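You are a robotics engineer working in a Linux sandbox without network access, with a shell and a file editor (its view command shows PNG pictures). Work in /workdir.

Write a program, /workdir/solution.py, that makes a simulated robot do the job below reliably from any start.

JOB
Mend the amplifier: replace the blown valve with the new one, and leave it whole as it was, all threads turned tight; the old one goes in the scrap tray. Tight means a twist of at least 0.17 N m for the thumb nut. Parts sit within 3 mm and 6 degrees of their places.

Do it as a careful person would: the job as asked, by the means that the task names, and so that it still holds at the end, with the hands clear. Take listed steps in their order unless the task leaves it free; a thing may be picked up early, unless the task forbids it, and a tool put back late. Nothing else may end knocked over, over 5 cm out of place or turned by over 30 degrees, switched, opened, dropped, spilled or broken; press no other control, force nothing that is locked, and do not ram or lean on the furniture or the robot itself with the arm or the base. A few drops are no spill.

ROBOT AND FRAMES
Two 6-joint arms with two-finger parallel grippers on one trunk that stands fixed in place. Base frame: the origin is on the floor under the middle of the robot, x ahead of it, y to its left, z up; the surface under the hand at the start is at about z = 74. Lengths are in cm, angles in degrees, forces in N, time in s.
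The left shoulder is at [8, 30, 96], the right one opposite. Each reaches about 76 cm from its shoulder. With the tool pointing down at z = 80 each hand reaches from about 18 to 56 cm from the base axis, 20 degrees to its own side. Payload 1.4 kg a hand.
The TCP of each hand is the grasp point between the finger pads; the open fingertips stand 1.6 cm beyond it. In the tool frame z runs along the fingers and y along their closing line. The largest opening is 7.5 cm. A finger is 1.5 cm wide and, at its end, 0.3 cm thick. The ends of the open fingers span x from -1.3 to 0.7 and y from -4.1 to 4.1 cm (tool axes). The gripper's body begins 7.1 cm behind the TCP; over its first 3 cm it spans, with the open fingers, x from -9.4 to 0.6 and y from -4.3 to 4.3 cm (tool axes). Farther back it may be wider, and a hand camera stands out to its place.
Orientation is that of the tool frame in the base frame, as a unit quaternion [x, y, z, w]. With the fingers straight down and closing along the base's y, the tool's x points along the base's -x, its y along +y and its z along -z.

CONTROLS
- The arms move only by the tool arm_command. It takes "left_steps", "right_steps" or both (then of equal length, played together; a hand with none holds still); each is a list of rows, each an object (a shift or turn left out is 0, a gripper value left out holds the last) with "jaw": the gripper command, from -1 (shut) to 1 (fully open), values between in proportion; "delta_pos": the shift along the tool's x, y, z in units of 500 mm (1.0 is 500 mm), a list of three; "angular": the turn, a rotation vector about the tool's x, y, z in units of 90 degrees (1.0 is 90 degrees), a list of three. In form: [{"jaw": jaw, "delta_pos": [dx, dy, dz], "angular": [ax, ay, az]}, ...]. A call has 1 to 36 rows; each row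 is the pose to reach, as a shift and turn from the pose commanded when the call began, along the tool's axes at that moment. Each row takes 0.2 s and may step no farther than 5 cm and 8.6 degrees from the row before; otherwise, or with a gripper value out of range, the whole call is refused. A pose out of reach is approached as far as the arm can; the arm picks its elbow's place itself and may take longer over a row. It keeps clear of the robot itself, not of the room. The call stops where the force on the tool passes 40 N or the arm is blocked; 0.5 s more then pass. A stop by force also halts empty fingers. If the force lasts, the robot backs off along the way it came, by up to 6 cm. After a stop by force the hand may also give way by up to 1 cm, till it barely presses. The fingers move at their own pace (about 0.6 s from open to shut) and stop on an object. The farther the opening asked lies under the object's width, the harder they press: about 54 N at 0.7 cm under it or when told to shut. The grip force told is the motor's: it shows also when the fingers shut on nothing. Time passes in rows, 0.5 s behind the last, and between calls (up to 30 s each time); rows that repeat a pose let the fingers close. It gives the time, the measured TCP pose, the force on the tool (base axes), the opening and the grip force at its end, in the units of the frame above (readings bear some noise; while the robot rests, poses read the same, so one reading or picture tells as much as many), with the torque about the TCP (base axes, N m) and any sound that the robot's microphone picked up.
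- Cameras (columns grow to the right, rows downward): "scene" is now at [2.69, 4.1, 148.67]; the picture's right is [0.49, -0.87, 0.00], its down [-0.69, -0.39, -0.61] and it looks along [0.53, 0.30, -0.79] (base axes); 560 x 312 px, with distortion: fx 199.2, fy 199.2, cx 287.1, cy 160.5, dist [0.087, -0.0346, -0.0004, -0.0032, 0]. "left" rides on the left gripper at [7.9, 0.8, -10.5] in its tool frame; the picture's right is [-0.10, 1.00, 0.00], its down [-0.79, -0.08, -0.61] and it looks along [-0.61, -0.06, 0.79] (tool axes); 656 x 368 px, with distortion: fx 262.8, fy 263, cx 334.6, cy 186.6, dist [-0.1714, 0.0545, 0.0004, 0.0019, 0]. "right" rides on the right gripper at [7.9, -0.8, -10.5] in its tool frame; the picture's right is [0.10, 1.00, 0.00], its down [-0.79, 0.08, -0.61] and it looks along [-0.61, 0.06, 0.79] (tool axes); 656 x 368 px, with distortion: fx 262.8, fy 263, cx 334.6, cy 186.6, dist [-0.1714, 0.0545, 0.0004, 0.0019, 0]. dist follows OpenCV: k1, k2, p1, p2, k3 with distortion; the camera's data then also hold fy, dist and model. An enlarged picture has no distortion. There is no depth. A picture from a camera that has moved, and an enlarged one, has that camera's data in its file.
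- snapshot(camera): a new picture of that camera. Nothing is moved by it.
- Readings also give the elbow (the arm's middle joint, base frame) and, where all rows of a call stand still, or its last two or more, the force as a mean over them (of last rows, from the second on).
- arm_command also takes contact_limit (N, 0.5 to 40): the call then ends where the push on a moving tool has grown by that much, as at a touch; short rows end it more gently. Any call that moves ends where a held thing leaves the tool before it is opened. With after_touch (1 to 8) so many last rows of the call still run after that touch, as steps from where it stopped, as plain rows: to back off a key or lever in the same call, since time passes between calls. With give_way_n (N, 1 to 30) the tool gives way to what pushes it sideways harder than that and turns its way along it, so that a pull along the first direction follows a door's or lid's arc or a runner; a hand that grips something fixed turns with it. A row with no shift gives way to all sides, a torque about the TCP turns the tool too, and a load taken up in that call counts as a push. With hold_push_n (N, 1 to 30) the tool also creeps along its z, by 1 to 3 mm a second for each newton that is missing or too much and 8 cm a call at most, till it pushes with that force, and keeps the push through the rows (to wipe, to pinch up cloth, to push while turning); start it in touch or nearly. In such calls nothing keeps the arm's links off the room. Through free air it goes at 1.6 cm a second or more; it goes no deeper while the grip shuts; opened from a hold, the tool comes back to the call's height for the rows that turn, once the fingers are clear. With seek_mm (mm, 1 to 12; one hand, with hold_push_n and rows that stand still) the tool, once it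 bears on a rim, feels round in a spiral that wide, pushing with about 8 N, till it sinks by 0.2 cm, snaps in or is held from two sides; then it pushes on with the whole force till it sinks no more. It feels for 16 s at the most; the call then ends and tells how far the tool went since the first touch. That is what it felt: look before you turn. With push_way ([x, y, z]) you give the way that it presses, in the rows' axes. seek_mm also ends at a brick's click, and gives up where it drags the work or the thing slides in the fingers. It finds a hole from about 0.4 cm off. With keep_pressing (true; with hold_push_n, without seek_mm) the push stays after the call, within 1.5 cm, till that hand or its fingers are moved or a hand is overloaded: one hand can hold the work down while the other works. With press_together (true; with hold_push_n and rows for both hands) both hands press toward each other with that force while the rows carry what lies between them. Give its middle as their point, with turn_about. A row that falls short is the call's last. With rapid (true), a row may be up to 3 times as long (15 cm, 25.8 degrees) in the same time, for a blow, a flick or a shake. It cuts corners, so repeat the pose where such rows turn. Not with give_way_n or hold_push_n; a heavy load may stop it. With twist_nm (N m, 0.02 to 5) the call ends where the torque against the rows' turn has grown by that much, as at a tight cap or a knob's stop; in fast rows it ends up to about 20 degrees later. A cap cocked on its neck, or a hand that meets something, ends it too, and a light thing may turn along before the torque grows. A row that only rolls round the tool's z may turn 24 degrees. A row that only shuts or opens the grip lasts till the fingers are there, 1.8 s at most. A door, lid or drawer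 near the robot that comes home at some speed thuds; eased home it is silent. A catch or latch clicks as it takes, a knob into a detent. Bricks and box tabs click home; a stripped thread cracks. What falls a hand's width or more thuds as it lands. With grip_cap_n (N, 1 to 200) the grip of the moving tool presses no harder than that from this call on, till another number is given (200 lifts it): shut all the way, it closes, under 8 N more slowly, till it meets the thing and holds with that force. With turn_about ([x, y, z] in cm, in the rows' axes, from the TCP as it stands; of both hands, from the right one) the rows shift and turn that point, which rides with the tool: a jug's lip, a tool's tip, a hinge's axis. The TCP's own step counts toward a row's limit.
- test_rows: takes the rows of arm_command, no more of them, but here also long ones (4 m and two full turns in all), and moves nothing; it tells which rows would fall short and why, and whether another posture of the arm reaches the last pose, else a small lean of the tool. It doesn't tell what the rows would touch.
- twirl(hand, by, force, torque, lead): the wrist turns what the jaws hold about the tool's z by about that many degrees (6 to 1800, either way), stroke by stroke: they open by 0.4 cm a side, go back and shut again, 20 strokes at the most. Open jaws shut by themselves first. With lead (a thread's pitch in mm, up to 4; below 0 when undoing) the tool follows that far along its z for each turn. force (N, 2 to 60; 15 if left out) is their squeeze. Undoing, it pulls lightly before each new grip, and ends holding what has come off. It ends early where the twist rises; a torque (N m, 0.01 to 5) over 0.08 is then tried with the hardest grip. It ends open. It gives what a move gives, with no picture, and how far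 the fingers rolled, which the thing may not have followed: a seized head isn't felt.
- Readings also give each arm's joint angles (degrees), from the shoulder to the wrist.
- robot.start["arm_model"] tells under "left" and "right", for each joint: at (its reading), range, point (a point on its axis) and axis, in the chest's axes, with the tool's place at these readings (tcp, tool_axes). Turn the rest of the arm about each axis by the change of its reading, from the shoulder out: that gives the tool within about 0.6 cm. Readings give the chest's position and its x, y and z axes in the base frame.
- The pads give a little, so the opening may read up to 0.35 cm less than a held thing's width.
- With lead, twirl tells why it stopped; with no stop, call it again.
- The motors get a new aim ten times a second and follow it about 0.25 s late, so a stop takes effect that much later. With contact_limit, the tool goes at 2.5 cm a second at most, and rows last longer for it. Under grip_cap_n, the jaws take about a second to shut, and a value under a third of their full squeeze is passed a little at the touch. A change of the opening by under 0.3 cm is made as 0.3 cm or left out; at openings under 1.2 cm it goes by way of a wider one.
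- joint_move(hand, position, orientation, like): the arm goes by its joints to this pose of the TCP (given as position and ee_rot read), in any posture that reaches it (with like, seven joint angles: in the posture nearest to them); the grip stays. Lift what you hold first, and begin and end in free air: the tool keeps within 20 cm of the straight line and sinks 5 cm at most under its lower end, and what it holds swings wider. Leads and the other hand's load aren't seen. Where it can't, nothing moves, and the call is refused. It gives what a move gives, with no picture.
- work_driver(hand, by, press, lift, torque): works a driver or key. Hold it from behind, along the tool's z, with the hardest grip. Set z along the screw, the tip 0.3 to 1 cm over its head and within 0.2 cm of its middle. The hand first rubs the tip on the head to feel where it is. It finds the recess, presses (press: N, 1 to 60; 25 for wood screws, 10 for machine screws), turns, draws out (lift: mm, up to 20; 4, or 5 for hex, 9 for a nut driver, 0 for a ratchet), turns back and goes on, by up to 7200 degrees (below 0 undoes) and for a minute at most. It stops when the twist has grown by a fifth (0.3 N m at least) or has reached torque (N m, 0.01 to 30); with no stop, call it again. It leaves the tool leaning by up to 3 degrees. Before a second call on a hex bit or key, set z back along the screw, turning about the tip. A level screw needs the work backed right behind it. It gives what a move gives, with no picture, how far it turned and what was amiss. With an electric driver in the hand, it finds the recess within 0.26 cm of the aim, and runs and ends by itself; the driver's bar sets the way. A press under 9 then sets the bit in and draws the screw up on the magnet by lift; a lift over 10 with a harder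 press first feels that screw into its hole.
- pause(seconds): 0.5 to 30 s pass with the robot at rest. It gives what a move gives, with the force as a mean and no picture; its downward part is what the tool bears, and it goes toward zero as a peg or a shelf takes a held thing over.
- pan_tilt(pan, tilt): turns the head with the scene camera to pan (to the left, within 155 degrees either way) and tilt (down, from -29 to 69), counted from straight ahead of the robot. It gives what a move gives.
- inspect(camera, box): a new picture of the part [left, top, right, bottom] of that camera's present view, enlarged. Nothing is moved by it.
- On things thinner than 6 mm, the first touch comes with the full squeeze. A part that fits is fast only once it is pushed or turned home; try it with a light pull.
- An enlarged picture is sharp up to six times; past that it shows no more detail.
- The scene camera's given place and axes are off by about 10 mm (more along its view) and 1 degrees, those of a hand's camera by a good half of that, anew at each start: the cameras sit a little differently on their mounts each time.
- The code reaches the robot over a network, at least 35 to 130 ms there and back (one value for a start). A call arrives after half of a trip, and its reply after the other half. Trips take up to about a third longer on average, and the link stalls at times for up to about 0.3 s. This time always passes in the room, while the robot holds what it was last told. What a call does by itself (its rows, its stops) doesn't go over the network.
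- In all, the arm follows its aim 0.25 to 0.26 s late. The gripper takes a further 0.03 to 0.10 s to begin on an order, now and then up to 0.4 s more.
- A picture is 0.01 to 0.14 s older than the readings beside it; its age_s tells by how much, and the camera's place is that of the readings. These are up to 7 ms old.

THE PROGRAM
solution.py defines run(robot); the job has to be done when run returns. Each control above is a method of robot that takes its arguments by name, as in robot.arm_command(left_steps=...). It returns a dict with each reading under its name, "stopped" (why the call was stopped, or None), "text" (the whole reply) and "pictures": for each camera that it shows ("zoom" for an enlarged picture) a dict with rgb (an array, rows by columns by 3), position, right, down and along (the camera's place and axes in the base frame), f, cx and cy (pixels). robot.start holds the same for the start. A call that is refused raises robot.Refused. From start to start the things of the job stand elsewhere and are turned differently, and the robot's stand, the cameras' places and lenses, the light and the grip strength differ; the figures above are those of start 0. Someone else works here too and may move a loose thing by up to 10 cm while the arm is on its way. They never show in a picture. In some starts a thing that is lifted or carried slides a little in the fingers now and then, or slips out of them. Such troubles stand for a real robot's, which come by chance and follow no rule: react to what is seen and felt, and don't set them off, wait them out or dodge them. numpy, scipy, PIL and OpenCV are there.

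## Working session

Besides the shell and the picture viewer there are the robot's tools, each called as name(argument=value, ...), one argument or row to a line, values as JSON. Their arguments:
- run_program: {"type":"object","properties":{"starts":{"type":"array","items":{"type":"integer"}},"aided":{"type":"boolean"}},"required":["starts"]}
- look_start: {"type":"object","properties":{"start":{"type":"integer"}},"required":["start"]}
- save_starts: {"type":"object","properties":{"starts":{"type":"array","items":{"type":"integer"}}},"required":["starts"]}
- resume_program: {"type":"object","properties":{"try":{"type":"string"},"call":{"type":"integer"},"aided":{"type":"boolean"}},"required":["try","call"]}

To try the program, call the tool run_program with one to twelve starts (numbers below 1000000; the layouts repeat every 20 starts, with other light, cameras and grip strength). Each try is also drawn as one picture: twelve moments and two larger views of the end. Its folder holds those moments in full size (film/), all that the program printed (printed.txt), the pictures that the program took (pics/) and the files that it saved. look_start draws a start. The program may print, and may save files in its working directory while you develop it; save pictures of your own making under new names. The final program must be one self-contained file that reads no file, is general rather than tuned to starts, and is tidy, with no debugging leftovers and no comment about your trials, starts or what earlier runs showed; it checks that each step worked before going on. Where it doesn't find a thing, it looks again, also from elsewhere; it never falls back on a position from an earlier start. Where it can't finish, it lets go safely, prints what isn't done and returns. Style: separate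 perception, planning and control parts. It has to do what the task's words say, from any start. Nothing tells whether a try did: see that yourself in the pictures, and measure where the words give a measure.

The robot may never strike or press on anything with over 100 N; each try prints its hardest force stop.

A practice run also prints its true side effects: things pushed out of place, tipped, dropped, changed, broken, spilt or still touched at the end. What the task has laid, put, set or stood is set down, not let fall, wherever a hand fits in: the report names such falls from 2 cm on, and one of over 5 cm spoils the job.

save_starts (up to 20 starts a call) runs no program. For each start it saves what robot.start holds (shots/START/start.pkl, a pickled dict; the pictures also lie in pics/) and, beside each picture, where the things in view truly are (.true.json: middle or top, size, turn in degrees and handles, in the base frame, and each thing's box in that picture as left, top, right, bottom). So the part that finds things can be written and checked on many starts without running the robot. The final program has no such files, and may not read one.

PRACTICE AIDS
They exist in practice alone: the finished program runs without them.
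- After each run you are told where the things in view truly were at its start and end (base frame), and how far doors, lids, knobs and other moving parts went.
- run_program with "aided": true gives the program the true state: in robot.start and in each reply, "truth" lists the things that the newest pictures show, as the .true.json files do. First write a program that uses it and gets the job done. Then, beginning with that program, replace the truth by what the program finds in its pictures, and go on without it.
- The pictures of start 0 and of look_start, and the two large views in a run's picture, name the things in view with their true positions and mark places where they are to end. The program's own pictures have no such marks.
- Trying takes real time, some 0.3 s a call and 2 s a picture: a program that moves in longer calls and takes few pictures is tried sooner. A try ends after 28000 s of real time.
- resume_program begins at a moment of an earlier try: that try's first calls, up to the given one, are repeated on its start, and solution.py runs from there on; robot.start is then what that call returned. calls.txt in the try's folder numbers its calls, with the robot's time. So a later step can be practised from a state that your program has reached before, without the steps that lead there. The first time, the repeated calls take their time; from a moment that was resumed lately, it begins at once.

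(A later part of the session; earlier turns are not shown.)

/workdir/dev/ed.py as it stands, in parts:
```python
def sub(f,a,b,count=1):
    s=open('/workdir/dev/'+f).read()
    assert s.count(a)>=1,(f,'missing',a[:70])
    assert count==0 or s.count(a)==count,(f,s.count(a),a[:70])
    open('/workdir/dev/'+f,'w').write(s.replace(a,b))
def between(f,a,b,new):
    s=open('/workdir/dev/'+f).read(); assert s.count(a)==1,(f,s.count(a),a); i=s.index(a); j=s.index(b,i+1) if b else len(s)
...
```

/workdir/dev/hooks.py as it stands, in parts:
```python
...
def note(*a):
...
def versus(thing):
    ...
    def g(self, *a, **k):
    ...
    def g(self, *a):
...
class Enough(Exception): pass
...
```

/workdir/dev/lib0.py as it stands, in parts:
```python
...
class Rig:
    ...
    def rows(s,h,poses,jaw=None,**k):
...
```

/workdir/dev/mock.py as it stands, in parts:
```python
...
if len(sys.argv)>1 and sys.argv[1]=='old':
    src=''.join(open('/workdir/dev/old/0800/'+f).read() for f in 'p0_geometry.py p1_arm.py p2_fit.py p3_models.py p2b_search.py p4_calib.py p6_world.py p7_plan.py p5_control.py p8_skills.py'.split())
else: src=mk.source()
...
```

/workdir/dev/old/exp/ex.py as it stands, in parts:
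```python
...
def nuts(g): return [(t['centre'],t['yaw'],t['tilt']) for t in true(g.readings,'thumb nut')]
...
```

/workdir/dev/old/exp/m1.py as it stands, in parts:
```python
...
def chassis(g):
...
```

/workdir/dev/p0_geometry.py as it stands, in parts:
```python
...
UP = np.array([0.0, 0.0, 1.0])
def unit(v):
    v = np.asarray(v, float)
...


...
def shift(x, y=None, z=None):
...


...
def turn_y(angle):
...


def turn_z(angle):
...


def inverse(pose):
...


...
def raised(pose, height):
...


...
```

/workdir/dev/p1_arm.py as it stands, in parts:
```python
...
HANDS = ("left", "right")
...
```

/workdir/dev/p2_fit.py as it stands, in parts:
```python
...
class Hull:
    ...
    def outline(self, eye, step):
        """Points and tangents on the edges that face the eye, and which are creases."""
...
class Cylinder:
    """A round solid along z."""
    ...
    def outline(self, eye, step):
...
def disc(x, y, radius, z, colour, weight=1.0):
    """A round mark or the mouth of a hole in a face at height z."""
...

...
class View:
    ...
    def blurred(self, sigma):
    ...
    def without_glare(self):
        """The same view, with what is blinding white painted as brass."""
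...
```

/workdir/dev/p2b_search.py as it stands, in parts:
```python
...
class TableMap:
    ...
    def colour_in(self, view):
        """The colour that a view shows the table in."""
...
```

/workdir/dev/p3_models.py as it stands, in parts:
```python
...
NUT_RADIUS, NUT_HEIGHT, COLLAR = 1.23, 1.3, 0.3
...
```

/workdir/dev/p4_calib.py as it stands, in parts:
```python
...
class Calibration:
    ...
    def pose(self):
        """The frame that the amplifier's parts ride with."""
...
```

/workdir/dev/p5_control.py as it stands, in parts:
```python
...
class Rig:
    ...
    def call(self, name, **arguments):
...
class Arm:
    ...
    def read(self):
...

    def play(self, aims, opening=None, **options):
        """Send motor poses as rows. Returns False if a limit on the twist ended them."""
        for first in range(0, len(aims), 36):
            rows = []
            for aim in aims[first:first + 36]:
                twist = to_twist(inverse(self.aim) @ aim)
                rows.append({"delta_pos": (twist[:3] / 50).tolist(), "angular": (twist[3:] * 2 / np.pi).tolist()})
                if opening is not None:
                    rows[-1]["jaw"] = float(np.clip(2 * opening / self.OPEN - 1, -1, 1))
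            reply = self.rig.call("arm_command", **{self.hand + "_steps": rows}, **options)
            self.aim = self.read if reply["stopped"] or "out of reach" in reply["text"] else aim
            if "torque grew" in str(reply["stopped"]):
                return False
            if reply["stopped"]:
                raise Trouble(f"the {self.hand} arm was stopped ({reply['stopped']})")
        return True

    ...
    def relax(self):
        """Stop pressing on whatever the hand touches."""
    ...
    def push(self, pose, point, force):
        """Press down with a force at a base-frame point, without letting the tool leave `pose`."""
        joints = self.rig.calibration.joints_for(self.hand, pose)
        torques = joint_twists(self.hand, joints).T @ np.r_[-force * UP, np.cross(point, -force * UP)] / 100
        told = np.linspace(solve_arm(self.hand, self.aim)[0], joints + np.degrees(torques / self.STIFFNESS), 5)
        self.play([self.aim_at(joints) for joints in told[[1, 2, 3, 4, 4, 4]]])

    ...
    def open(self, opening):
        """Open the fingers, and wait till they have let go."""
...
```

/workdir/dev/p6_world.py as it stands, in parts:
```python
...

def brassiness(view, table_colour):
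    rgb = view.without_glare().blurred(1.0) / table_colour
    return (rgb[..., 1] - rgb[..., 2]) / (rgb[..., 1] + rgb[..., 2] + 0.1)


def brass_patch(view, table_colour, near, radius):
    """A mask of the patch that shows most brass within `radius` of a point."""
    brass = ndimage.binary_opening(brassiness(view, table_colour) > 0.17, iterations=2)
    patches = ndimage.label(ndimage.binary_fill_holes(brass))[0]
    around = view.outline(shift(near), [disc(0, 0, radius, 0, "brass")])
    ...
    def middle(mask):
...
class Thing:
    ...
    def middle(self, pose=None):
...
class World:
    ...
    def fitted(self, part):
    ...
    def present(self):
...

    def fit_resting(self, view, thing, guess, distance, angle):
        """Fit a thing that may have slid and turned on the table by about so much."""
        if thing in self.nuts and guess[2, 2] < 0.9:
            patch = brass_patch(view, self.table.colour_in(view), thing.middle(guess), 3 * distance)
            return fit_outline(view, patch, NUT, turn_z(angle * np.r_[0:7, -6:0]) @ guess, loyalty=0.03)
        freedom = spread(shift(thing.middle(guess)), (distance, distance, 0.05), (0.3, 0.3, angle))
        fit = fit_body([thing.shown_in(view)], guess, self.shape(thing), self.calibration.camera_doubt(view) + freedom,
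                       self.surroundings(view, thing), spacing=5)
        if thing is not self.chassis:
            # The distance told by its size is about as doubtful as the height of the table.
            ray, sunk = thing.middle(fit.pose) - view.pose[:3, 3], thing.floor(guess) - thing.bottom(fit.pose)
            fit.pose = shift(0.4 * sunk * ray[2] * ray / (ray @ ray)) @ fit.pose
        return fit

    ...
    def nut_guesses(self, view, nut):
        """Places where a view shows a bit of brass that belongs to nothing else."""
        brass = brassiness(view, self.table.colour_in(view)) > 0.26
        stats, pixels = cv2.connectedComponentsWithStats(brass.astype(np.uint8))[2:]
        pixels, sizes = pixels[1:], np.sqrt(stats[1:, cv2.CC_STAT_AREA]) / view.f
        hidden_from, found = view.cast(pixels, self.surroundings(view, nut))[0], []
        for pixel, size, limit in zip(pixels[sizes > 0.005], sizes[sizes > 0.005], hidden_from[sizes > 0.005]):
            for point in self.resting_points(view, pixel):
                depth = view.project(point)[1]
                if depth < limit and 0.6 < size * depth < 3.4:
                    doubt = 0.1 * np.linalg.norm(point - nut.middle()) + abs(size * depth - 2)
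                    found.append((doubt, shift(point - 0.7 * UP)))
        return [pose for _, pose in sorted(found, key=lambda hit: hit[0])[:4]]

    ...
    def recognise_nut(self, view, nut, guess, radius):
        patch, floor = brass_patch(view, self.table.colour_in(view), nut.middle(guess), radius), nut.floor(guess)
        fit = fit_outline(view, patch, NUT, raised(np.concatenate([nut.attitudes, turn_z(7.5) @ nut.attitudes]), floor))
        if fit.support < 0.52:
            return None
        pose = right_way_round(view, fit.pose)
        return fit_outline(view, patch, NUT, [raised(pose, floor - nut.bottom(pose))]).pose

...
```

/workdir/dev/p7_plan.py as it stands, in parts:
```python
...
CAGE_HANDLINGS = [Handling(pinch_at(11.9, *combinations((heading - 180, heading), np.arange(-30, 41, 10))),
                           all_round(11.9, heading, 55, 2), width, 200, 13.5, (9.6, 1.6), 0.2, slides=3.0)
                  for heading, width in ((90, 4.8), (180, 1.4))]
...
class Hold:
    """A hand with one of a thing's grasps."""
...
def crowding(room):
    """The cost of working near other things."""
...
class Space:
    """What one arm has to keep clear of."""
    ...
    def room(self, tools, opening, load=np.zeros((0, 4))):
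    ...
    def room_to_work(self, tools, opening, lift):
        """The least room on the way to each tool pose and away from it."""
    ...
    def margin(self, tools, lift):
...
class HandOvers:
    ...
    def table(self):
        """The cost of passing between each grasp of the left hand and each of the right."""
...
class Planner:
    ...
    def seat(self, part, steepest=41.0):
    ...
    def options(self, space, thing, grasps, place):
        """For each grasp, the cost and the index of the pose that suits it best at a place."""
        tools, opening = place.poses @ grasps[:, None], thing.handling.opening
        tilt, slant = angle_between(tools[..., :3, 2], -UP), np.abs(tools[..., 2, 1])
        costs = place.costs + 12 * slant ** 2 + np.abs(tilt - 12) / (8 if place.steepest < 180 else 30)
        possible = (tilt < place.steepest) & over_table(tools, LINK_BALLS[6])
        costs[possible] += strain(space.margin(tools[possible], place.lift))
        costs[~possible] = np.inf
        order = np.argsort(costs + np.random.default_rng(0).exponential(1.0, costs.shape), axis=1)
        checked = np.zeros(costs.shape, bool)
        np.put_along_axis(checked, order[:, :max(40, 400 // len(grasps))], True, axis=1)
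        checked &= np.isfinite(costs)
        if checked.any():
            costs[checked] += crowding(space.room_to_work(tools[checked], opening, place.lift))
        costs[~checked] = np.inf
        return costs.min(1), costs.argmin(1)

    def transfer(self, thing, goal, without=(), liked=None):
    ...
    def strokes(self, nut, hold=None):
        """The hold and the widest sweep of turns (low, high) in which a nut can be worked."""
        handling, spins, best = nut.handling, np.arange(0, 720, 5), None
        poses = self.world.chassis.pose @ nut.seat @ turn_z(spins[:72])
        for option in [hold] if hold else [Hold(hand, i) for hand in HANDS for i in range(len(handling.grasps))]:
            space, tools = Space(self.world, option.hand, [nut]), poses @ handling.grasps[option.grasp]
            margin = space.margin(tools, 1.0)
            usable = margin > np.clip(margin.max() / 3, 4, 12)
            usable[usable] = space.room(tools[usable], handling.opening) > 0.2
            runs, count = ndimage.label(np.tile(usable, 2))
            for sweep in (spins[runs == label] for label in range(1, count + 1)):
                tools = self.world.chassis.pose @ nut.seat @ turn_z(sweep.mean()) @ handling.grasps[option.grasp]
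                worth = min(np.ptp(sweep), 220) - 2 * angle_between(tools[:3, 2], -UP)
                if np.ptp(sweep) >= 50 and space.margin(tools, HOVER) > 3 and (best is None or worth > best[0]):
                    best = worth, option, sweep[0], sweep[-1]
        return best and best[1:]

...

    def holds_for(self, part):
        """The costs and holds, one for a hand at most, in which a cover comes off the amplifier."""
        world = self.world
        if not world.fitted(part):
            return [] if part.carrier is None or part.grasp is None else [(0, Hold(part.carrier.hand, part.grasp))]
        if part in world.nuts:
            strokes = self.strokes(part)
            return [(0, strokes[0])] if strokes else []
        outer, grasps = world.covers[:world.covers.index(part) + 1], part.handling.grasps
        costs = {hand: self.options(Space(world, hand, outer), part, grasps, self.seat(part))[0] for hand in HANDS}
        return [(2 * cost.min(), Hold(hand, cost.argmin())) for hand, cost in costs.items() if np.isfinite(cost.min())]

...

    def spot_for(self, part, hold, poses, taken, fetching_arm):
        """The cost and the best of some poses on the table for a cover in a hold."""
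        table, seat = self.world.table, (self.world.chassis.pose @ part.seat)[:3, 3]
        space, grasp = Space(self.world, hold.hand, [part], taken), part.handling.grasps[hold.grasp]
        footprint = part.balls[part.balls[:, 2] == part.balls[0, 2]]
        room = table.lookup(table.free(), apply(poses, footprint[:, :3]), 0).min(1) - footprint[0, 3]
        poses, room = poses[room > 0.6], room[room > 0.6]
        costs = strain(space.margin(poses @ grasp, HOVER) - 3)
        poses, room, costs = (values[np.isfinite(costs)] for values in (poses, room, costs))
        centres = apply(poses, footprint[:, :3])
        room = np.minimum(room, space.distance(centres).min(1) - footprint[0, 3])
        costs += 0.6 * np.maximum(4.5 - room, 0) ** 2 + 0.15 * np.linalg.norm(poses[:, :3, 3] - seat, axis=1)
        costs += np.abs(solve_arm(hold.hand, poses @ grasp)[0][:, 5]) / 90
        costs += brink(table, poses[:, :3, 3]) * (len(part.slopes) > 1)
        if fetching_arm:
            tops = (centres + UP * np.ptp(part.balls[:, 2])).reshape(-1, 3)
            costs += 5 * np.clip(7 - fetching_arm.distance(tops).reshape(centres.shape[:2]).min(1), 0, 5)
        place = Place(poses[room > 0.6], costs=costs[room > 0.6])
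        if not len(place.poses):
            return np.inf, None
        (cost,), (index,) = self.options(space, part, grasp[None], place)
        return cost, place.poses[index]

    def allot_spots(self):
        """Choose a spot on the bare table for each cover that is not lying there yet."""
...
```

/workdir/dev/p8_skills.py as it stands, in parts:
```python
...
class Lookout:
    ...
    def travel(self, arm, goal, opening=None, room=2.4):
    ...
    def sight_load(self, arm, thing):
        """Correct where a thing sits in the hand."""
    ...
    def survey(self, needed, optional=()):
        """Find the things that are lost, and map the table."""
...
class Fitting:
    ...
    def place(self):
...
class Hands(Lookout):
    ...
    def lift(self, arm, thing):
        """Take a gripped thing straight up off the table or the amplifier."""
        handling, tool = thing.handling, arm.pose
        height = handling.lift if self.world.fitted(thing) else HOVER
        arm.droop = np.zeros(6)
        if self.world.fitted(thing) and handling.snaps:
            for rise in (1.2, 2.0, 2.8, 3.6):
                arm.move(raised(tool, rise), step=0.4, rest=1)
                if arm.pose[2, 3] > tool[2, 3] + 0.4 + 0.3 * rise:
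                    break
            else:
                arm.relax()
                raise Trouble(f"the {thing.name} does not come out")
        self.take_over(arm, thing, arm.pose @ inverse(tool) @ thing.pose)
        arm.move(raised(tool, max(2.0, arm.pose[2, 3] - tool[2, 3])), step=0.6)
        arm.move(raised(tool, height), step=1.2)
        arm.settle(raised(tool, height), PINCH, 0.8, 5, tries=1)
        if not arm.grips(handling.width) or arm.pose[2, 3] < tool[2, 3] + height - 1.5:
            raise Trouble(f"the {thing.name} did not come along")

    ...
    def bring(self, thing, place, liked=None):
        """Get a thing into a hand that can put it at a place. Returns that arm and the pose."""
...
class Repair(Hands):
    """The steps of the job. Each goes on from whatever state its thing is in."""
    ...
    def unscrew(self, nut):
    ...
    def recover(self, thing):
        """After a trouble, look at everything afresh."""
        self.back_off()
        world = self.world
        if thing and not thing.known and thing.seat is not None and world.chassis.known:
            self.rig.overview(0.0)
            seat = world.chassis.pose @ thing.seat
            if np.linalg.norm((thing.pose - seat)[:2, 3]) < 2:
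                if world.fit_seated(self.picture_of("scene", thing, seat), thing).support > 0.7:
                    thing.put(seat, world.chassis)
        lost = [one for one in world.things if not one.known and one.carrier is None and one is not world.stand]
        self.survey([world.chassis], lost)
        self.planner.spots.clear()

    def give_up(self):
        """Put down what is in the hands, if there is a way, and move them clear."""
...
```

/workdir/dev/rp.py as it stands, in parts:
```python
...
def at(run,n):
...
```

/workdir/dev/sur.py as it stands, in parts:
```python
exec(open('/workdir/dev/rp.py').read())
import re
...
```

View /workdir/pics/a.png

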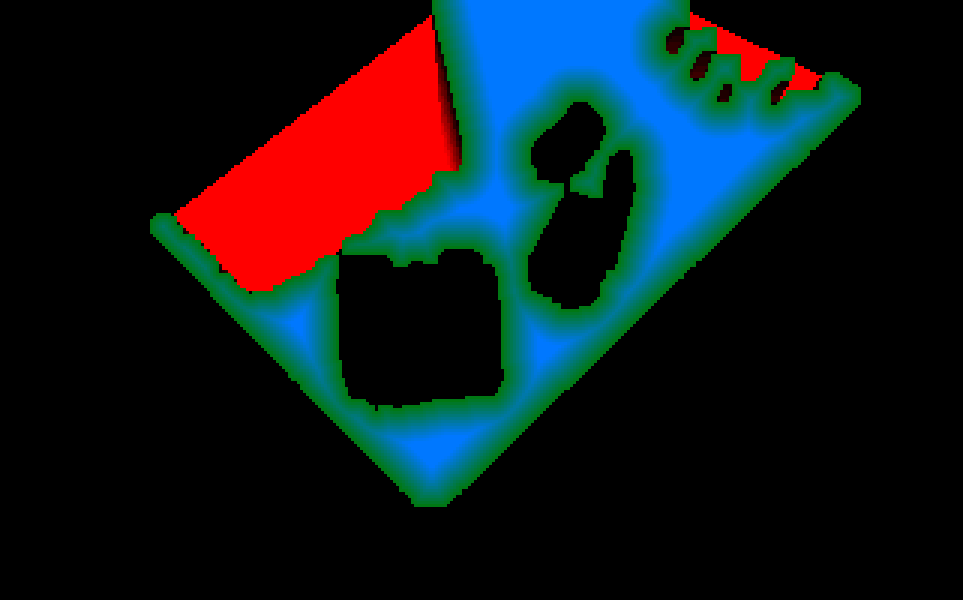

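```bash
cd /workdir/dev; mkdir -p old/0900; cp p*.py hooks.py old/0900/; cat ed.py; grep -n "^import\|^from" p0_geometry.py; python3 - <<'E'
from ed import *
sub('p7_plan.py','''        order = np.argsort(costs + np.random.default_rng(0).exponential(1.0, costs.shape), axis=1)
        checked = np.zeros(costs.shape, bool)
        np.put_along_axis(checked, order[:, :max(40, 400 // len(grasps))], True, axis=1)
        checked &= np.isfinite(costs)
        if checked.any():
            costs[checked] += crowding(space.room_to_work(tools[checked], opening, place.lift))
        costs[~checked] = np.inf
        return costs.min(1), costs.argmin(1)
''','''        totals, random = np.full(costs.shape, np.inf), np.random.default_rng(0)
        for scatter in (1, 4, 16, 64):
            order = np.argsort(costs + random.exponential(scatter, costs.shape), axis=1)
            batch = (order.argsort(axis=1) < max(40, 400 // len(grasps))) & np.isfinite(costs)
            if batch.any():
                totals[batch] = costs[batch] + crowding(space.room_to_work(tools[batch], opening, place.lift))
                costs[batch] = np.inf
            if np.isfinite(totals).any():
                break
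        return totals.min(1), totals.argmin(1)
''')
sub('p7_plan.py','''            margin = space.margin(tools, 1.0)
            usable = margin > np.clip(margin.max() / 3, 4, 12)
''','''            margin = space.margin(tools, 2.6)
            usable = margin > np.clip(margin.max() / 3, 3.5, 11)
''')
between('p7_plan.py','    def holds_for(self, part):','    def spot_for(','''    def seat_holds(self, part):
        """The costs and holds, one for a hand at most, in which a cover goes on or off its seat."""
        world, grasps = self.world, part.handling.grasps
        outer = world.covers[:world.covers.index(part) + 1]
        costs = {hand: self.options(Space(world, hand, outer), part, grasps, self.seat(part))[0] for hand in HANDS}
        return [(2 * cost.min(), Hold(hand, cost.argmin())) for hand, cost in costs.items() if np.isfinite(cost.min())]

    def holds_for(self, part):
        """The costs and holds in which a cover may be brought to the table."""
        if not self.world.fitted(part):
            return [] if part.carrier is None or part.grasp is None else [(0, Hold(part.carrier.hand, part.grasp))]
        if part in self.world.nuts:
            strokes = self.strokes(part)
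            return [(0, strokes[0])] if strokes else []
        return self.seat_holds(part)

    def choose_cage_handling(self):
        """Take the cage by the ends of its handle if that is easy, or else by its sides."""
        cage, before, costs = self.world.cage, self.world.cage.handling, []
        if cage.carrier in self.world.arms.values():
            return
        for cage.handling in CAGE_HANDLINGS:
            costs.append(min((cost for cost, _ in self.seat_holds(cage)), default=np.inf) - 7 * (cage.handling is before))
        cage.handling = CAGE_HANDLINGS[np.argmin(costs)]
        if cage.handling is not before:
            cage.bias = np.eye(4)

''')
sub('p8_skills.py','''        self.survey([world.chassis], lost)
        self.planner.spots.clear()
''','''        self.survey([world.chassis], lost)
        self.planner.choose_cage_handling()
        self.planner.spots.clear()
''')
sub('p8_skills.py','''                arm.relax()
                arm.open(min(''','''                with suppress(Trouble):
                    arm.relax()
                arm.open(min(''')
sub('p5_control.py','''    def play(self, aims, opening=None, **options):
        """Send motor poses as rows. Returns False if a limit on the twist ended them."""''','''    def play(self, aims, opening=None, expected="torque grew", **options):
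        """Send motor poses as rows. Returns False if the expected kind of stop ended them."""''')
sub('p5_control.py','''            if "torque grew" in str(reply["stopped"]):''','''            if expected in str(reply["stopped"]):''')
sub('p5_control.py','''told[[1, 2, 3, 4, 4, 4]]])''','''told[[1, 2, 3, 4, 4, 4]]], expected="blocked")''')
sub('p6_world.py','''def brassiness(view, table_colour):
    rgb = view.without_glare().blurred(1.0) / table_colour
    return (rgb[..., 1] - rgb[..., 2]) / (rgb[..., 1] + rgb[..., 2] + 0.1)


def brass_patch(view, table_colour, near, radius):
    """A mask of the patch that shows most brass within `radius` of a point."""
    brass = ndimage.binary_opening(brassiness(view, table_colour) > 0.17, iterations=2)
''','''def brass_patch(view, brassiness, near, radius):
    """A mask of the patch that shows most brass within `radius` of a point."""
    brass = ndimage.binary_opening(brassiness > 0.17, iterations=2)
''')
sub('p6_world.py','brass_patch(view, self.table.colour_in(view), thing.middle(guess)','brass_patch(view, self.brassiness(view, thing), thing.middle(guess)')
sub('p6_world.py','brass_patch(view, self.table.colour_in(view), nut.middle(guess)','brass_patch(view, self.brassiness(view, nut), nut.middle(guess)')
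sub('p6_world.py','brass = brassiness(view, self.table.colour_in(view)) > 0.26','brass = self.brassiness(view, nut) > 0.26')
sub('p6_world.py','''    def fit_resting(self, view, thing, guess, distance, angle):''','''    def brassiness(self, view, nut):
        """How much each pixel looks like the brass of a nut, with the other nut left out."""
        rgb = view.without_glare().blurred(1.0) / self.table.colour_in(view)
        brass = (rgb[..., 1] - rgb[..., 2]) / (rgb[..., 1] + rgb[..., 2] + 0.1)
        for other in self.present():
            if other in self.nuts and other is not nut:
                brass[view.outline(other.pose, [disc(0, NUT_HEIGHT, NUT_RADIUS + 0.15, 0, "brass")])] = 0
        return brass

    def fit_resting(self, view, thing, guess, distance, angle):''')
E
grep -n "def disc" -A8 p*.py; sed -n 1,30p p0_geometry.py; grep -n "NUT" p3_models.py
```

```text
def sub(f,a,b,count=1):
    s=open('/workdir/dev/'+f).read()
    assert s.count(a)>=1,(f,'missing',a[:70])
    assert count==0 or s.count(a)==count,(f,s.count(a),a[:70])
    open('/workdir/dev/'+f,'w').write(s.replace(a,b))
def between(f,a,b,new):
    s=open('/workdir/dev/'+f).read(); assert s.count(a)==1,(f,s.count(a),a); i=s.index(a); j=s.index(b,i+1) if b else len(s)
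    open('/workdir/dev/'+f,'w').write(s[:i]+new+s[j:])
1:import copy
2:import itertools
3:from dataclasses import dataclass
4:from functools import cached_property
6:import cv2
7:import numpy as np
8:from scipy import ndimage
9:from scipy.sparse.csgraph import dijkstra
10:from scipy.spatial import ConvexHull
11:from scipy.spatial.distance import cdist
12:from scipy.spatial.transform import Rotation
p2_fit.py:156:def disc(x, y, radius, z, colour, weight=1.0):
p2_fit.py-157-    """A round mark or the mouth of a hole in a face at height z."""
p2_fit.py-158-    return Cylinder(x, y, radius, z - 0.005, z + 0.005, colour, weight)
p2_fit.py-159-
p2_fit.py-160-
p2_fit.py-161-def corners_of(solids):
p2_fit.py-162-    return np.vstack([solid.corners for solid in solids])
p2_fit.py-163-
p2_fit.py-164-
import copy
import itertools
from dataclasses import dataclass
from functools import cached_property

import cv2
import numpy as np
from scipy import ndimage
from scipy.sparse.csgraph import dijkstra
from scipy.spatial import ConvexHull
from scipy.spatial.distance import cdist
from scipy.spatial.transform import Rotation

# =============================================================================
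# Geometry. Lengths are in cm, angles in degrees unless a name says otherwise.
# A pose is a 4 x 4 matrix, or a stack of them; a twist is [shift, rotation vector in radians].
# =============================================================================

UP = np.array([0.0, 0.0, 1.0])


def unit(v):
    v = np.asarray(v, float)
    return v / np.maximum(np.linalg.norm(v, axis=-1, keepdims=True), 1e-12)


def wrap(angle, period=360.0):
    return (angle + period / 2) % period - period / 2


11:NUT_RADIUS, NUT_HEIGHT, COLLAR = 1.23, 1.3, 0.3
53:NUT = [Cylinder(0, 0, NUT_RADIUS, COLLAR + 0.01, NUT_HEIGHT - 0.01, "knurl", 0.3), Cylinder(0, 0, 0.68, 0, COLLAR, "knurl", 0.3),
54:       disc(0, 0, NUT_RADIUS, NUT_HEIGHT, "brass", 2), disc(0, 0, 0.34, NUT_HEIGHT + 0.01, "knurl", 1.5),
55:       disc(0, 0, NUT_RADIUS, COLLAR, "brass", 2), disc(0, 0, 0.34, -0.01, "groove", 1.5)]
```

```bash
cd /workdir/dev; python3 - <<'E'
from ed import *
sub('p6_world.py','''brass[view.outline(other.pose, [disc(0, NUT_HEIGHT, NUT_RADIUS + 0.15, 0, "brass")])] = 0''','''brass[view.outline(other.pose, [Cylinder(0, 0, NUT_RADIUS + 0.15, 0, NUT_HEIGHT + 0.1, "brass")])] = 0''')
sub('p0_geometry.py','from dataclasses','from contextlib import suppress\nfrom dataclasses')
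E
cat x_drop.py; sed -n 150,200p hooks.py; cat mk.py; cat > t.py <<'E'
exec(open('/workdir/dev/rp.py').read())
np.set_printoptions(precision=2,suppress=True,linewidth=200)
J,w=at('033_start59',154); W=J.world; C=J.calibration; P=J.planner
t=time.time(); P.allot_spots(); print({k.name+str(W.covers.index(k)):v[:3,3] for k,v in P.spots.items()},time.time()-t)
J,w=at('033_start55',233); W=J.world; C=J.calibration; P=J.planner
P.choose_cage_handling(); P.allot_spots(); print({k.name+str(W.covers.index(k)):v[:3,3] for k,v in P.spots.items()})
J,w=at('033_start55',41); W=J.world; C=J.calibration; P=J.planner
print([P.strokes(n) for n in W.nuts])
J,w=at('033_start52',583); W=J.world
nut=[n for n in W.nuts if not n.known][0]
print([g[:3,3] for g in W.nut_guesses(w,nut)])
J,w=at('033_start52',587); W=J.world
nut=W.nuts[0]; print([n.known for n in W.nuts]); print(W.recognise_nut(w,nut,shift(46,7.6,91.2),2.5))
E
OMP_NUM_THREADS=1 python3 t.py
```

```text
def _exp(self, nut):
    self.unscrew(nut); rng = np.random.default_rng(int(self.world.chassis.pose[0, 3] * 10))
    for k in range(4):
        arm = nut.carrier; self.planner.allot_spots(); pose = self.planner.spots[self.world.cage]
        tool = raised(pose @ inverse(nut.offset), 0); 
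        cands = [raised(pose, (6, 9, 12, 7, 10)[k]) @ turn_z(a) @ turn_y(b) @ inverse(nut.offset) for a in range(0, 360, 15) for b in ((35, -35, 30, -30) if k % 2 == 0 else (15, -15))]
        cands = [c for c in cands if self.calibration.margin(arm.hand, c) > 8 and Space(self.world, arm.hand).room(c[None], 5)[0] > 1.5]
        self.travel(arm, cands[rng.integers(len(cands))]); arm.open(5); note('== DROP', k)
        self.rig.call('pause', seconds=2)
        for attempt in range(4):
            try:
                self.recover(nut); note('found', versus(nut)); self.bring(nut, lambda: self.planner.seat(nut)); self.sight_load(nut.carrier, nut); break
            except Trouble: pass
        else: raise Enough()
Repair.take_off = _exp
        for s in steps:
            i += s.vital
            if first <= i <= LAST: yield Step(s.label, wrapped(i, s.action), s.thing, s.vital)
    J.steps = numbered
    try:
        undone = J.run(); print('undone:', undone, 'time', J.rig.readings['time_s'])
        STATES[LAST + 1] = (LAST + 1, len(LOG) + BASE[0], get_state(J))
    except Enough: print('enough')
    except Exception:
        note(traceback.format_exc()); print(traceback.format_exc()[-200:])
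    pickle.dump((LOG, VIEWS, STATES), open('log.pkl', 'wb'))
#!/usr/bin/env python3
"""mk.py final | mk.py dev [last=N] [patience=N] [resume=RUN:STEP] [extra.py]"""
import sys,pickle,zlib,base64,glob,os
os.chdir('/workdir/dev')
MODS='p0_geometry p1_arm p2_fit p3_models p2b_search p4_calib p6_world p7_plan p5_control p8_skills'.split()
def source(): return ''.join(open(m+'.py').read() for m in MODS)
if __name__=='__main__':
    s=source()
    if sys.argv[1]=='dev':
        s+=open('hooks.py').read()
        for a in sys.argv[2:]:
            if a.endswith('.py'): s+='\n'+open(a).read(); continue
            k,v=a.split('=')
            if k=='resume':
                r,st=v.split(':'); d=glob.glob('/workdir/runs/%s*'%r)[0]; S=pickle.load(open(d+'/log.pkl','rb'))[2][int(st)]
                s+='\nRESUME=%r\n'%base64.b64encode(zlib.compress(pickle.dumps(S))).decode(); print('resume',os.path.basename(d),'call',S[1])
            else: s+='\n%s=%s\n'%(k.upper(),v)
    open('../solution.py','w').write(s); exec(compile(s,'solution.py','exec'),{'__name__':'__main__'}); os.system('date')
{'guard cage2': array([33.,  5., 74.]), 'thumb nut1': array([40., -7., 74.]), 'valve shield4': array([25.,  8., 74.]), 'keeper bar3': array([44., 30., 74.])} 3.9241487979888916
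{'guard cage2': array([48., -6., 74.]), 'valve shield4': array([ 45., -58.,  74.]), 'keeper bar3': array([ 33., -20.,  74.])}
[(Hold(hand='right', grasp=2), np.int64(95), np.int64(215)), (Hold(hand='right', grasp=0), np.int64(40), np.int64(250))]
[array([30.59, 24.95, 74.  ]), array([22.66, 24.15, 74.  ]), array([20.9, 23.1, 74. ]), array([76.65, -3.85, 75.87])]
[True, True]
None
```

```bash
cd /workdir/dev; cat > x_drop.py <<'E'
def _exp(self, nut):
    self.unscrew(nut); rng = np.random.default_rng(int(self.world.chassis.pose[0, 3] * 10))
    for k in range(4):
        arm = nut.carrier; self.planner.allot_spots(); pose = self.planner.spots[self.world.cage]
        if k < 3:
            cands = [raised(pose, (6, 9, 14)[k]) @ turn_z(a) @ turn_y(b) @ inverse(nut.offset) for a in range(0, 360, 15) for b in ((35, -35, 30, -30) if k % 2 == 0 else (15, -15))]
        else:
            d = unit(pose[:3, 3] - nut.seat[:3, 3] - self.world.chassis.pose[:3, 3]) * [1, 1, 0]
            cands = [shift(unit(d) * r + 4 * UP) @ self.world.chassis.pose @ nut.seat @ turn_z(a) @ turn_y(b) @ inverse(nut.offset) for a in range(0, 360, 15) for b in (10, -10) for r in (3, 5, 7)]
        cands = [c for c in cands if self.calibration.margin(arm.hand, c) > 8 and Space(self.world, arm.hand).room(c[None], 5)[0] > 1.5]
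        self.travel(arm, cands[rng.integers(len(cands))]); arm.open(5); note('== DROP', k)
        self.rig.call('pause', seconds=2)
        for attempt in range(4):
            try:
                self.recover(nut); note('found', versus(nut)); self.bring(nut, lambda: self.planner.seat(nut)); self.sight_load(nut.carrier, nut); note('== GOT', k); break
            except Trouble: pass
        else: raise Enough()
    raise Enough()
Repair.take_off = _exp
E
./mk.py dev last=1 x_drop.py
```

```text
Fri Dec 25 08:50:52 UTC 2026
```

run_program(
  starts=[60,62,64,66,70,72,73,78],
  aided=true,
)

```text
start 60: the program ran to its end; ended at 537 s after 378 calls; force stops 0; side effects: va nut0 is still touched; picture: runs/034_start60/film.png
truly, at the start (base frame, cm): valve amplifier middle [47.5, 13.7, 82.6], turned -83.0 degrees; guard cage middle [43.8, 13.2, 85.7], turned -83.0 degrees; new valve middle [65.1, 4.6, 75.5], turned -152.0 degrees; valve shield middle [43.7, 13.2, 83.8], turned -83.0 degrees; thumb nut middle [43.0, 20.0, 90.6], turned -83.0 degrees; thumb nut middle [44.5, 6.5, 90.6], turned -83.0 degrees; scrap tray top [50.8, -8.6, 74.4], turned -76.0 degrees; transistor middle [49.7, -35.0, 74.7], turned -90.0 degrees; transistor middle [43.7, -41.2, 74.7], turned -90.0 degrees; yellow potentiometer middle [49.7, -41.2, 75.7], turned -90.0 degrees; white jack socket middle [55.7, -34.8, 74.7], turned -90.0 degrees; pedal battery middle [42.7, -48.2, 74.8], turned -90.0 degrees; black jack socket middle [61.7, -35.2, 74.7], turned -90.0 degrees; circuit board middle [54.2, -48.2, 75.6], turned -90.0 degrees; parts rest middle [54.2, -48.2, 74.6], turned -90.0 degrees; scrap tray middle [50.8, -8.6, 75.5], turned 104.0 degrees
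truly, at the end (base frame, cm): valve amplifier middle [47.5, 13.7, 82.6], turned -83.0 degrees; guard cage middle [43.8, 13.2, 85.7], turned -83.0 degrees; new valve middle [65.1, 4.6, 75.5], turned -152.0 degrees; valve shield middle [43.7, 13.2, 83.8], turned -83.0 degrees; thumb nut middle [43.0, 33.7, 78.7], turned 102.0 degrees; thumb nut middle [44.5, 6.5, 90.6], turned -83.0 degrees; scrap tray top [50.8, -8.6, 74.4], turned -76.0 degrees; pedal battery middle [42.7, -48.2, 74.8], turned -90.0 degrees; transistor middle [43.7, -41.2, 74.7], turned -90.0 degrees; yellow potentiometer middle [49.7, -41.2, 75.7], turned -90.0 degrees; circuit board middle [54.2, -48.2, 75.6], turned -90.0 degrees; leaflet middle [83.2, 22.3, 87.3], turned -86.0 degrees; pedal base middle [54.2, -59.0, 75.0], turned -90.0 degrees; parts rest middle [54.2, -48.2, 74.6], turned -90.0 degrees; transistor middle [49.7, -35.0, 74.7], turned -90.0 degrees; scrap tray middle [50.8, -8.6, 75.5], turned 104.0 degrees
enough

start 62: the program ran to its end; ended at 595 s after 577 calls; force stops 0; side effects: va nut0 on the floor; picture: runs/034_start62/film.png
truly, at the start (base frame, cm): valve amplifier middle [50.6, 18.9, 82.6], turned -100.0 degrees; guard cage middle [46.8, 19.6, 85.7], turned -100.0 degrees; new valve middle [63.1, -8.2, 75.5], turned -149.0 degrees; valve shield middle [46.8, 19.6, 83.8], turned -100.0 degrees; thumb nut middle [48.0, 26.3, 90.6], turned -100.0 degrees; thumb nut middle [45.6, 12.9, 90.6], turned -100.0 degrees; scrap tray top [42.7, -10.8, 74.4], turned 90.0 degrees; transistor middle [44.7, -35.0, 74.7], turned -90.0 degrees; transistor middle [38.7, -41.2, 74.7], turned -90.0 degrees; white jack socket middle [50.7, -34.8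, 74.7], turned -90.0 degrees; yellow potentiometer middle [44.7, -41.2, 75.7], turned -90.0 degrees; blue potentiometer middle [50.7, -41.2, 75.7], turned -90.0 degrees; black jack socket middle [56.7, -35.2, 74.7], turned -90.0 degrees; pedal battery middle [37.7, -48.2, 74.8], turned -90.0 degrees; scrap tray middle [42.7, -10.8, 75.5], turned -90.0 degrees; circuit board middle [49.2, -48.2, 75.6], turned -90.0 degrees
truly, at the end (base frame, cm): valve amplifier middle [50.6, 18.9, 82.6], turned -100.0 degrees; guard cage middle [46.8, 19.6, 85.7], turned -100.0 degrees; new valve middle [63.1, -8.2, 75.5], turned -149.0 degrees; valve shield middle [46.8, 19.6, 83.8], turned -100.0 degrees; thumb nut middle [60.9, 18.3, 0.6], turned 56.0 degrees; thumb nut middle [45.6, 12.9, 90.6], turned -100.0 degrees; scrap tray top [42.7, -10.8, 74.4], turned 90.0 degrees; white jack socket middle [50.7, -34.8, 74.7], turned -90.0 degrees; black jack socket middle [56.7, -35.2, 74.7], turned -90.0 degrees; blue potentiometer middle [50.7, -41.2, 75.7], turned -90.0 degrees; red potentiometer middle [56.7, -41.2, 75.7], turned -90.0 degrees; yellow potentiometer middle [44.7, -41.2, 75.7], turned -90.0 degrees; valve stand middle [56.7, -10.2, 74.9], turned -90.0 degrees; scrap tray middle [42.7, -10.8, 75.5], turned -90.0 degrees; circuit board middle [49.2, -48.2, 75.6], turned -90.0 degrees; parts rest middle [49.2, -48.2, 74.6], turned -90.0 degrees
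enough

start 64: the program ran to its end; ended at 722 s after 490 calls; force stops 0; side effects: none; picture: runs/034_start64/film.png
truly, at the start (base frame, cm): valve amplifier middle [47.0, -12.7, 82.6], turned -173.0 degrees; guard cage middle [46.6, -9.0, 85.7], turned -173.0 degrees; new valve middle [42.4, -36.1, 75.6], turned -168.0 degrees; valve shield middle [46.6, -9.0, 83.8], turned -173.0 degrees; thumb nut middle [53.4, -8.2, 90.6], turned -173.0 degrees; thumb nut middle [39.8, -9.7, 90.6], turned -173.0 degrees; scrap tray top [22.6, -30.8, 74.4], turned 45.0 degrees; valve stand middle [32.9, -40.2, 74.9], turned -135.0 degrees; scrap tray middle [22.6, -30.8, 75.5], turned -135.0 degrees; leaflet middle [67.1, -39.8, 87.3], turned -142.0 degrees; black jack socket middle [15.2, -57.9, 74.7], turned -135.0 degrees; white jack socket middle [11.2, -53.4, 74.7], turned -135.0 degrees; red potentiometer middle [11.0, -62.2, 75.7], turned -135.0 degrees; blue potentiometer middle [6.7, -57.9, 75.7], turned -135.0 degrees
truly, at the end (base frame, cm): valve amplifier middle [47.0, -12.7, 82.6], turned -173.0 degrees; guard cage middle [46.6, -9.0, 85.7], turned -173.0 degrees; new valve middle [42.4, -36.1, 75.6], turned -168.0 degrees; valve shield middle [46.6, -9.0, 83.8], turned -173.0 degrees; thumb nut middle [64.6, -5.9, 74.6], turned 141.0 degrees; thumb nut middle [39.8, -9.7, 90.6], turned -173.0 degrees; scrap tray top [22.6, -30.8, 74.4], turned 45.0 degrees; black jack socket middle [15.2, -57.9, 74.7], turned -135.0 degrees; valve stand middle [32.9, -40.2, 74.9], turned -135.0 degrees; foot switch middle [8.3, -69.4, 76.0], turned -135.0 degrees; scrap tray middle [22.6, -30.8, 75.5], turned -135.0 degrees; leaflet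 middle [13.1, -89.5, 87.3], turned -135.0 degrees
enough

start 66: the program ran to its end; ended at 709 s after 483 calls; force stops 0; side effects: va nut0 is still touched; picture: runs/034_start66/film.png
truly, at the start (base frame, cm): valve amplifier middle [46.1, 17.4, 82.6], turned -100.0 degrees; guard cage middle [42.4, 18.0, 85.7], turned -100.0 degrees; new valve middle [50.1, -14.4, 75.5], turned 80.0 degrees; valve shield middle [42.4, 18.0, 83.8], turned -100.0 degrees; thumb nut middle [43.5, 24.7, 90.6], turned -100.0 degrees; thumb nut middle [41.2, 11.3, 90.6], turned -100.0 degrees; scrap tray top [43.1, -5.1, 74.4], turned 7.0 degrees; transistor middle [44.7, -40.0, 74.7], turned -90.0 degrees; white jack socket middle [50.7, -39.8, 74.7], turned -90.0 degrees; transistor middle [38.7, -46.2, 74.7], turned -90.0 degrees; yellow potentiometer middle [44.7, -46.2, 75.7], turned -90.0 degrees; blue potentiometer middle [50.7, -46.2, 75.7], turned -90.0 degrees; valve stand middle [56.9, -15.2, 74.9], turned -90.0 degrees; pedal battery middle [37.7, -53.2, 74.8], turned -90.0 degrees; red potentiometer middle [56.7, -46.2, 75.7], turned -90.0 degrees; circuit board middle [49.2, -53.2, 75.6], turned -90.0 degrees
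truly, at the end (base frame, cm): valve amplifier middle [46.1, 17.4, 82.6], turned -100.0 degrees; guard cage middle [42.4, 18.0, 85.7], turned -100.0 degrees; new valve middle [50.1, -14.4, 75.5], turned 80.0 degrees; valve shield middle [42.4, 18.0, 83.8], turned -100.0 degrees; thumb nut middle [38.2, 37.5, 78.7], turned -146.0 degrees; thumb nut middle [41.2, 11.3, 90.6], turned -100.0 degrees; scrap tray top [43.1, -5.1, 74.4], turned 7.0 degrees; pedal battery middle [37.7, -53.2, 74.8], turned -90.0 degrees; transistor middle [38.7, -46.2, 74.7], turned -90.0 degrees; yellow potentiometer middle [44.7, -46.2, 75.7], turned -90.0 degrees; circuit board middle [49.2, -53.2, 75.6], turned -90.0 degrees; transistor middle [44.7, -40.0, 74.7], turned -90.0 degrees; parts rest middle [49.2, -53.2, 74.6], turned -90.0 degrees; pedal base middle [49.2, -64.0, 75.0], turned -90.0 degrees; blue potentiometer middle [50.7, -46.2, 75.7], turned -90.0 degrees; white jack socket middle [50.7, -39.8, 74.7], turned -90.0 degrees
enough

start 70: the program ran to its end; ended at 236 s after 193 calls; force stops 0; side effects: none; picture: runs/034_start70/film.png
truly, at the start (base frame, cm): valve amplifier middle [47.3, -28.7, 82.6], turned -149.0 degrees; guard cage middle [45.3, -25.4, 85.7], turned -149.0 degrees; new valve middle [56.4, -40.9, 75.5], turned -44.0 degrees; valve shield middle [45.3, -25.4, 83.8], turned -149.0 degrees; thumb nut middle [51.1, -21.9, 90.6], turned -149.0 degrees; thumb nut middle [39.5, -29.0, 90.6], turned -149.0 degrees; scrap tray top [26.1, -48.4, 74.4], turned 45.0 degrees; scrap tray middle [26.1, -48.4, 75.5], turned -135.0 degrees; valve stand middle [36.4, -57.9, 74.9], turned -135.0 degrees
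truly, at the end (base frame, cm): valve amplifier middle [47.3, -28.7, 82.6], turned -149.0 degrees; guard cage middle [45.3, -25.4, 85.7], turned -149.0 degrees; new valve middle [56.4, -40.9, 75.5], turned -44.0 degrees; valve shield middle [45.3, -25.4, 83.8], turned -149.0 degrees; thumb nut middle [56.7, -16.0, 74.6], turned -152.0 degrees; thumb nut middle [39.5, -29.0, 90.6], turned -149.0 degrees; scrap tray top [26.1, -48.4, 74.4], turned 45.0 degrees; scrap tray middle [26.1, -48.4, 75.5], turned -135.0 degrees; valve stand middle [36.4, -57.9, 74.9], turned -135.0 degrees; transistor middle [10.4, -67.0, 74.7], turned -135.0 degrees; white jack socket middle [14.7, -71.1, 74.7], turned -135.0 degrees; black jack socket middle [18.8, -75.6, 74.7], turned -135.0 degrees; yellow potentiometer middle [6.0, -71.3, 75.7], turned -135.0 degrees; blue potentiometer middle [10.3, -75.6, 75.7], turned -135.0 degrees; transistor middle [1.8, -67.1, 74.7], turned -135.0 degrees; red potentiometer middle [14.5, -79.8, 75.7], turned -135.0 degrees
enough

start 72: the program ran to its end; ended at 437 s after 279 calls; force stops 0; side effects: none; picture: runs/034_start72/film.png
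truly, at the start (base frame, cm): valve amplifier middle [47.6, 15.2, 82.6], turned -69.0 degrees; guard cage middle [44.0, 13.9, 85.7], turned -69.0 degrees; new valve middle [64.6, -3.5, 75.5], turned -141.0 degrees; valve shield middle [44.0, 13.9, 83.8], turned -69.0 degrees; thumb nut middle [41.6, 20.2, 90.6], turned -69.0 degrees; thumb nut middle [46.4, 7.5, 90.6], turned -69.0 degrees; scrap tray top [69.7, -16.3, 74.4], turned 135.0 degrees; scrap tray middle [69.7, -16.3, 75.5], turned -45.0 degrees; leaflet middle [76.6, 29.9, 87.3], turned -35.0 degrees
truly, at the end (base frame, cm): valve amplifier middle [47.6, 15.2, 82.6], turned -69.0 degrees; keeper bar middle [44.0, 13.9, 88.6], turned -69.0 degrees; guard cage middle [44.0, 13.9, 85.7], turned -69.0 degrees; new valve middle [64.6, -3.5, 75.5], turned -141.0 degrees; valve shield middle [44.0, 13.9, 83.8], turned -69.0 degrees; thumb nut middle [34.0, 21.0, 75.2], turned -77.0 degrees; thumb nut middle [46.4, 7.5, 90.6], turned -69.0 degrees; scrap tray top [69.7, -16.3, 74.4], turned 135.0 degrees; leaflet middle [76.6, 29.9, 87.3], turned -35.0 degrees
enough

start 73: the program ran to its end; ended at 604 s after 395 calls; force stops 0; side effects: va nut0 is still touched; picture: runs/034_start73/film.png
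truly, at the start (base frame, cm): valve amplifier middle [46.6, 26.5, 82.6], turned -71.0 degrees; guard cage middle [43.0, 25.2, 85.7], turned -71.0 degrees; new valve middle [44.4, 5.4, 75.5], turned -139.0 degrees; valve shield middle [43.0, 25.2, 83.8], turned -71.0 degrees; thumb nut middle [45.2, 18.8, 90.6], turned -71.0 degrees; scrap tray top [42.7, -5.8, 74.4], turned 90.0 degrees; transistor middle [44.7, -30.0, 74.7], turned -90.0 degrees; transistor middle [38.7, -36.2, 74.7], turned -90.0 degrees; yellow potentiometer middle [44.7, -36.2, 75.7], turned -90.0 degrees; white jack socket middle [50.7, -29.8, 74.7], turned -90.0 degrees; blue potentiometer middle [50.7, -36.2, 75.7], turned -90.0 degrees; pedal battery middle [37.7, -43.2, 74.8], turned -90.0 degrees; circuit board middle [49.2, -43.2, 75.6], turned -90.0 degrees; parts rest middle [49.2, -43.2, 74.6], turned -90.0 degrees; black jack socket middle [56.7, -30.2, 74.7], turned -90.0 degrees; red potentiometer middle [56.7, -36.2, 75.7], turned -90.0 degrees
truly, at the end (base frame, cm): valve amplifier middle [46.6, 26.5, 82.6], turned -71.0 degrees; guard cage middle [43.0, 25.2, 85.7], turned -71.0 degrees; new valve middle [44.4, 5.4, 75.5], turned -139.0 degrees; valve shield middle [43.0, 25.2, 83.8], turned -71.0 degrees; thumb nut middle [45.9, 47.5, 78.6], turned 137.0 degrees; thumb nut middle [45.2, 18.8, 90.6], turned -71.0 degrees; scrap tray top [42.7, -5.8, 74.4], turned 90.0 degrees; pedal battery middle [37.7, -43.2, 74.8], turned -90.0 degrees; pedal base middle [49.2, -54.0, 75.0], turned -90.0 degrees; pedal cover middle [49.2, -64.8, 75.5], turned -90.0 degrees; circuit board middle [49.2, -43.2, 75.6], turned -90.0 degrees; yellow potentiometer middle [44.7, -36.2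, 75.7], turned -90.0 degrees; parts rest middle [49.2, -43.2, 74.6], turned -90.0 degrees; blue potentiometer middle [50.7, -36.2, 75.7], turned -90.0 degrees
enough

start 78: the program ran to its end; ended at 540 s after 478 calls; force stops 0; side effects: none; picture: runs/034_start78/film.png
truly, at the start (base frame, cm): valve amplifier middle [48.3, 14.2, 82.6], turned -68.0 degrees; guard cage middle [44.8, 12.8, 85.7], turned -68.0 degrees; new valve middle [67.4, 2.4, 75.5], turned 148.0 degrees; valve shield middle [44.8, 12.8, 83.8], turned -68.0 degrees; thumb nut middle [42.3, 19.1, 90.6], turned -68.0 degrees; thumb nut middle [47.3, 6.5, 90.6], turned -68.0 degrees; scrap tray top [49.4, -12.3, 74.4], turned 157.0 degrees; transistor middle [49.7, -40.0, 74.7], turned -90.0 degrees; transistor middle [43.7, -46.2, 74.7], turned -90.0 degrees; yellow potentiometer middle [49.7, -46.2, 75.7], turned -90.0 degrees; scrap tray middle [49.4, -12.3, 75.5], turned -23.0 degrees; blue potentiometer middle [55.7, -46.2, 75.7], turned -90.0 degrees; pedal battery middle [42.7, -53.2, 74.8], turned -90.0 degrees; valve stand middle [61.7, -15.2, 74.9], turned -90.0 degrees; circuit board middle [54.2, -53.2, 75.6], turned -90.0 degrees; parts rest middle [54.2, -53.2, 74.6], turned -90.0 degrees
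truly, at the end (base frame, cm): valve amplifier middle [48.3, 14.2, 82.6], turned -68.0 degrees; guard cage middle [44.8, 12.8, 85.7], turned -68.0 degrees; new valve middle [67.4, 2.4, 75.5], turned 148.0 degrees; valve shield middle [44.8, 12.8, 83.8], turned -68.0 degrees; thumb nut middle [44.7, 43.2, 74.6], turned 60.0 degrees; thumb nut middle [47.3, 6.5, 90.6], turned -68.0 degrees; scrap tray top [49.4, -12.3, 74.4], turned 157.0 degrees; pedal battery middle [42.7, -53.2, 74.8], turned -90.0 degrees; transistor middle [43.7, -46.2, 74.7], turned -90.0 degrees; yellow potentiometer middle [49.7, -46.2, 75.7], turned -90.0 degrees; circuit board middle [54.2, -53.2, 75.6], turned -90.0 degrees; transistor middle [49.7, -40.0, 74.7], turned -90.0 degrees; parts rest middle [54.2, -53.2, 74.6], turned -90.0 degrees; pedal base middle [54.2, -64.0, 75.0], turned -90.0 degrees; blue potentiometer middle [55.7, -46.2, 75.7], turned -90.0 degrees
enough
```

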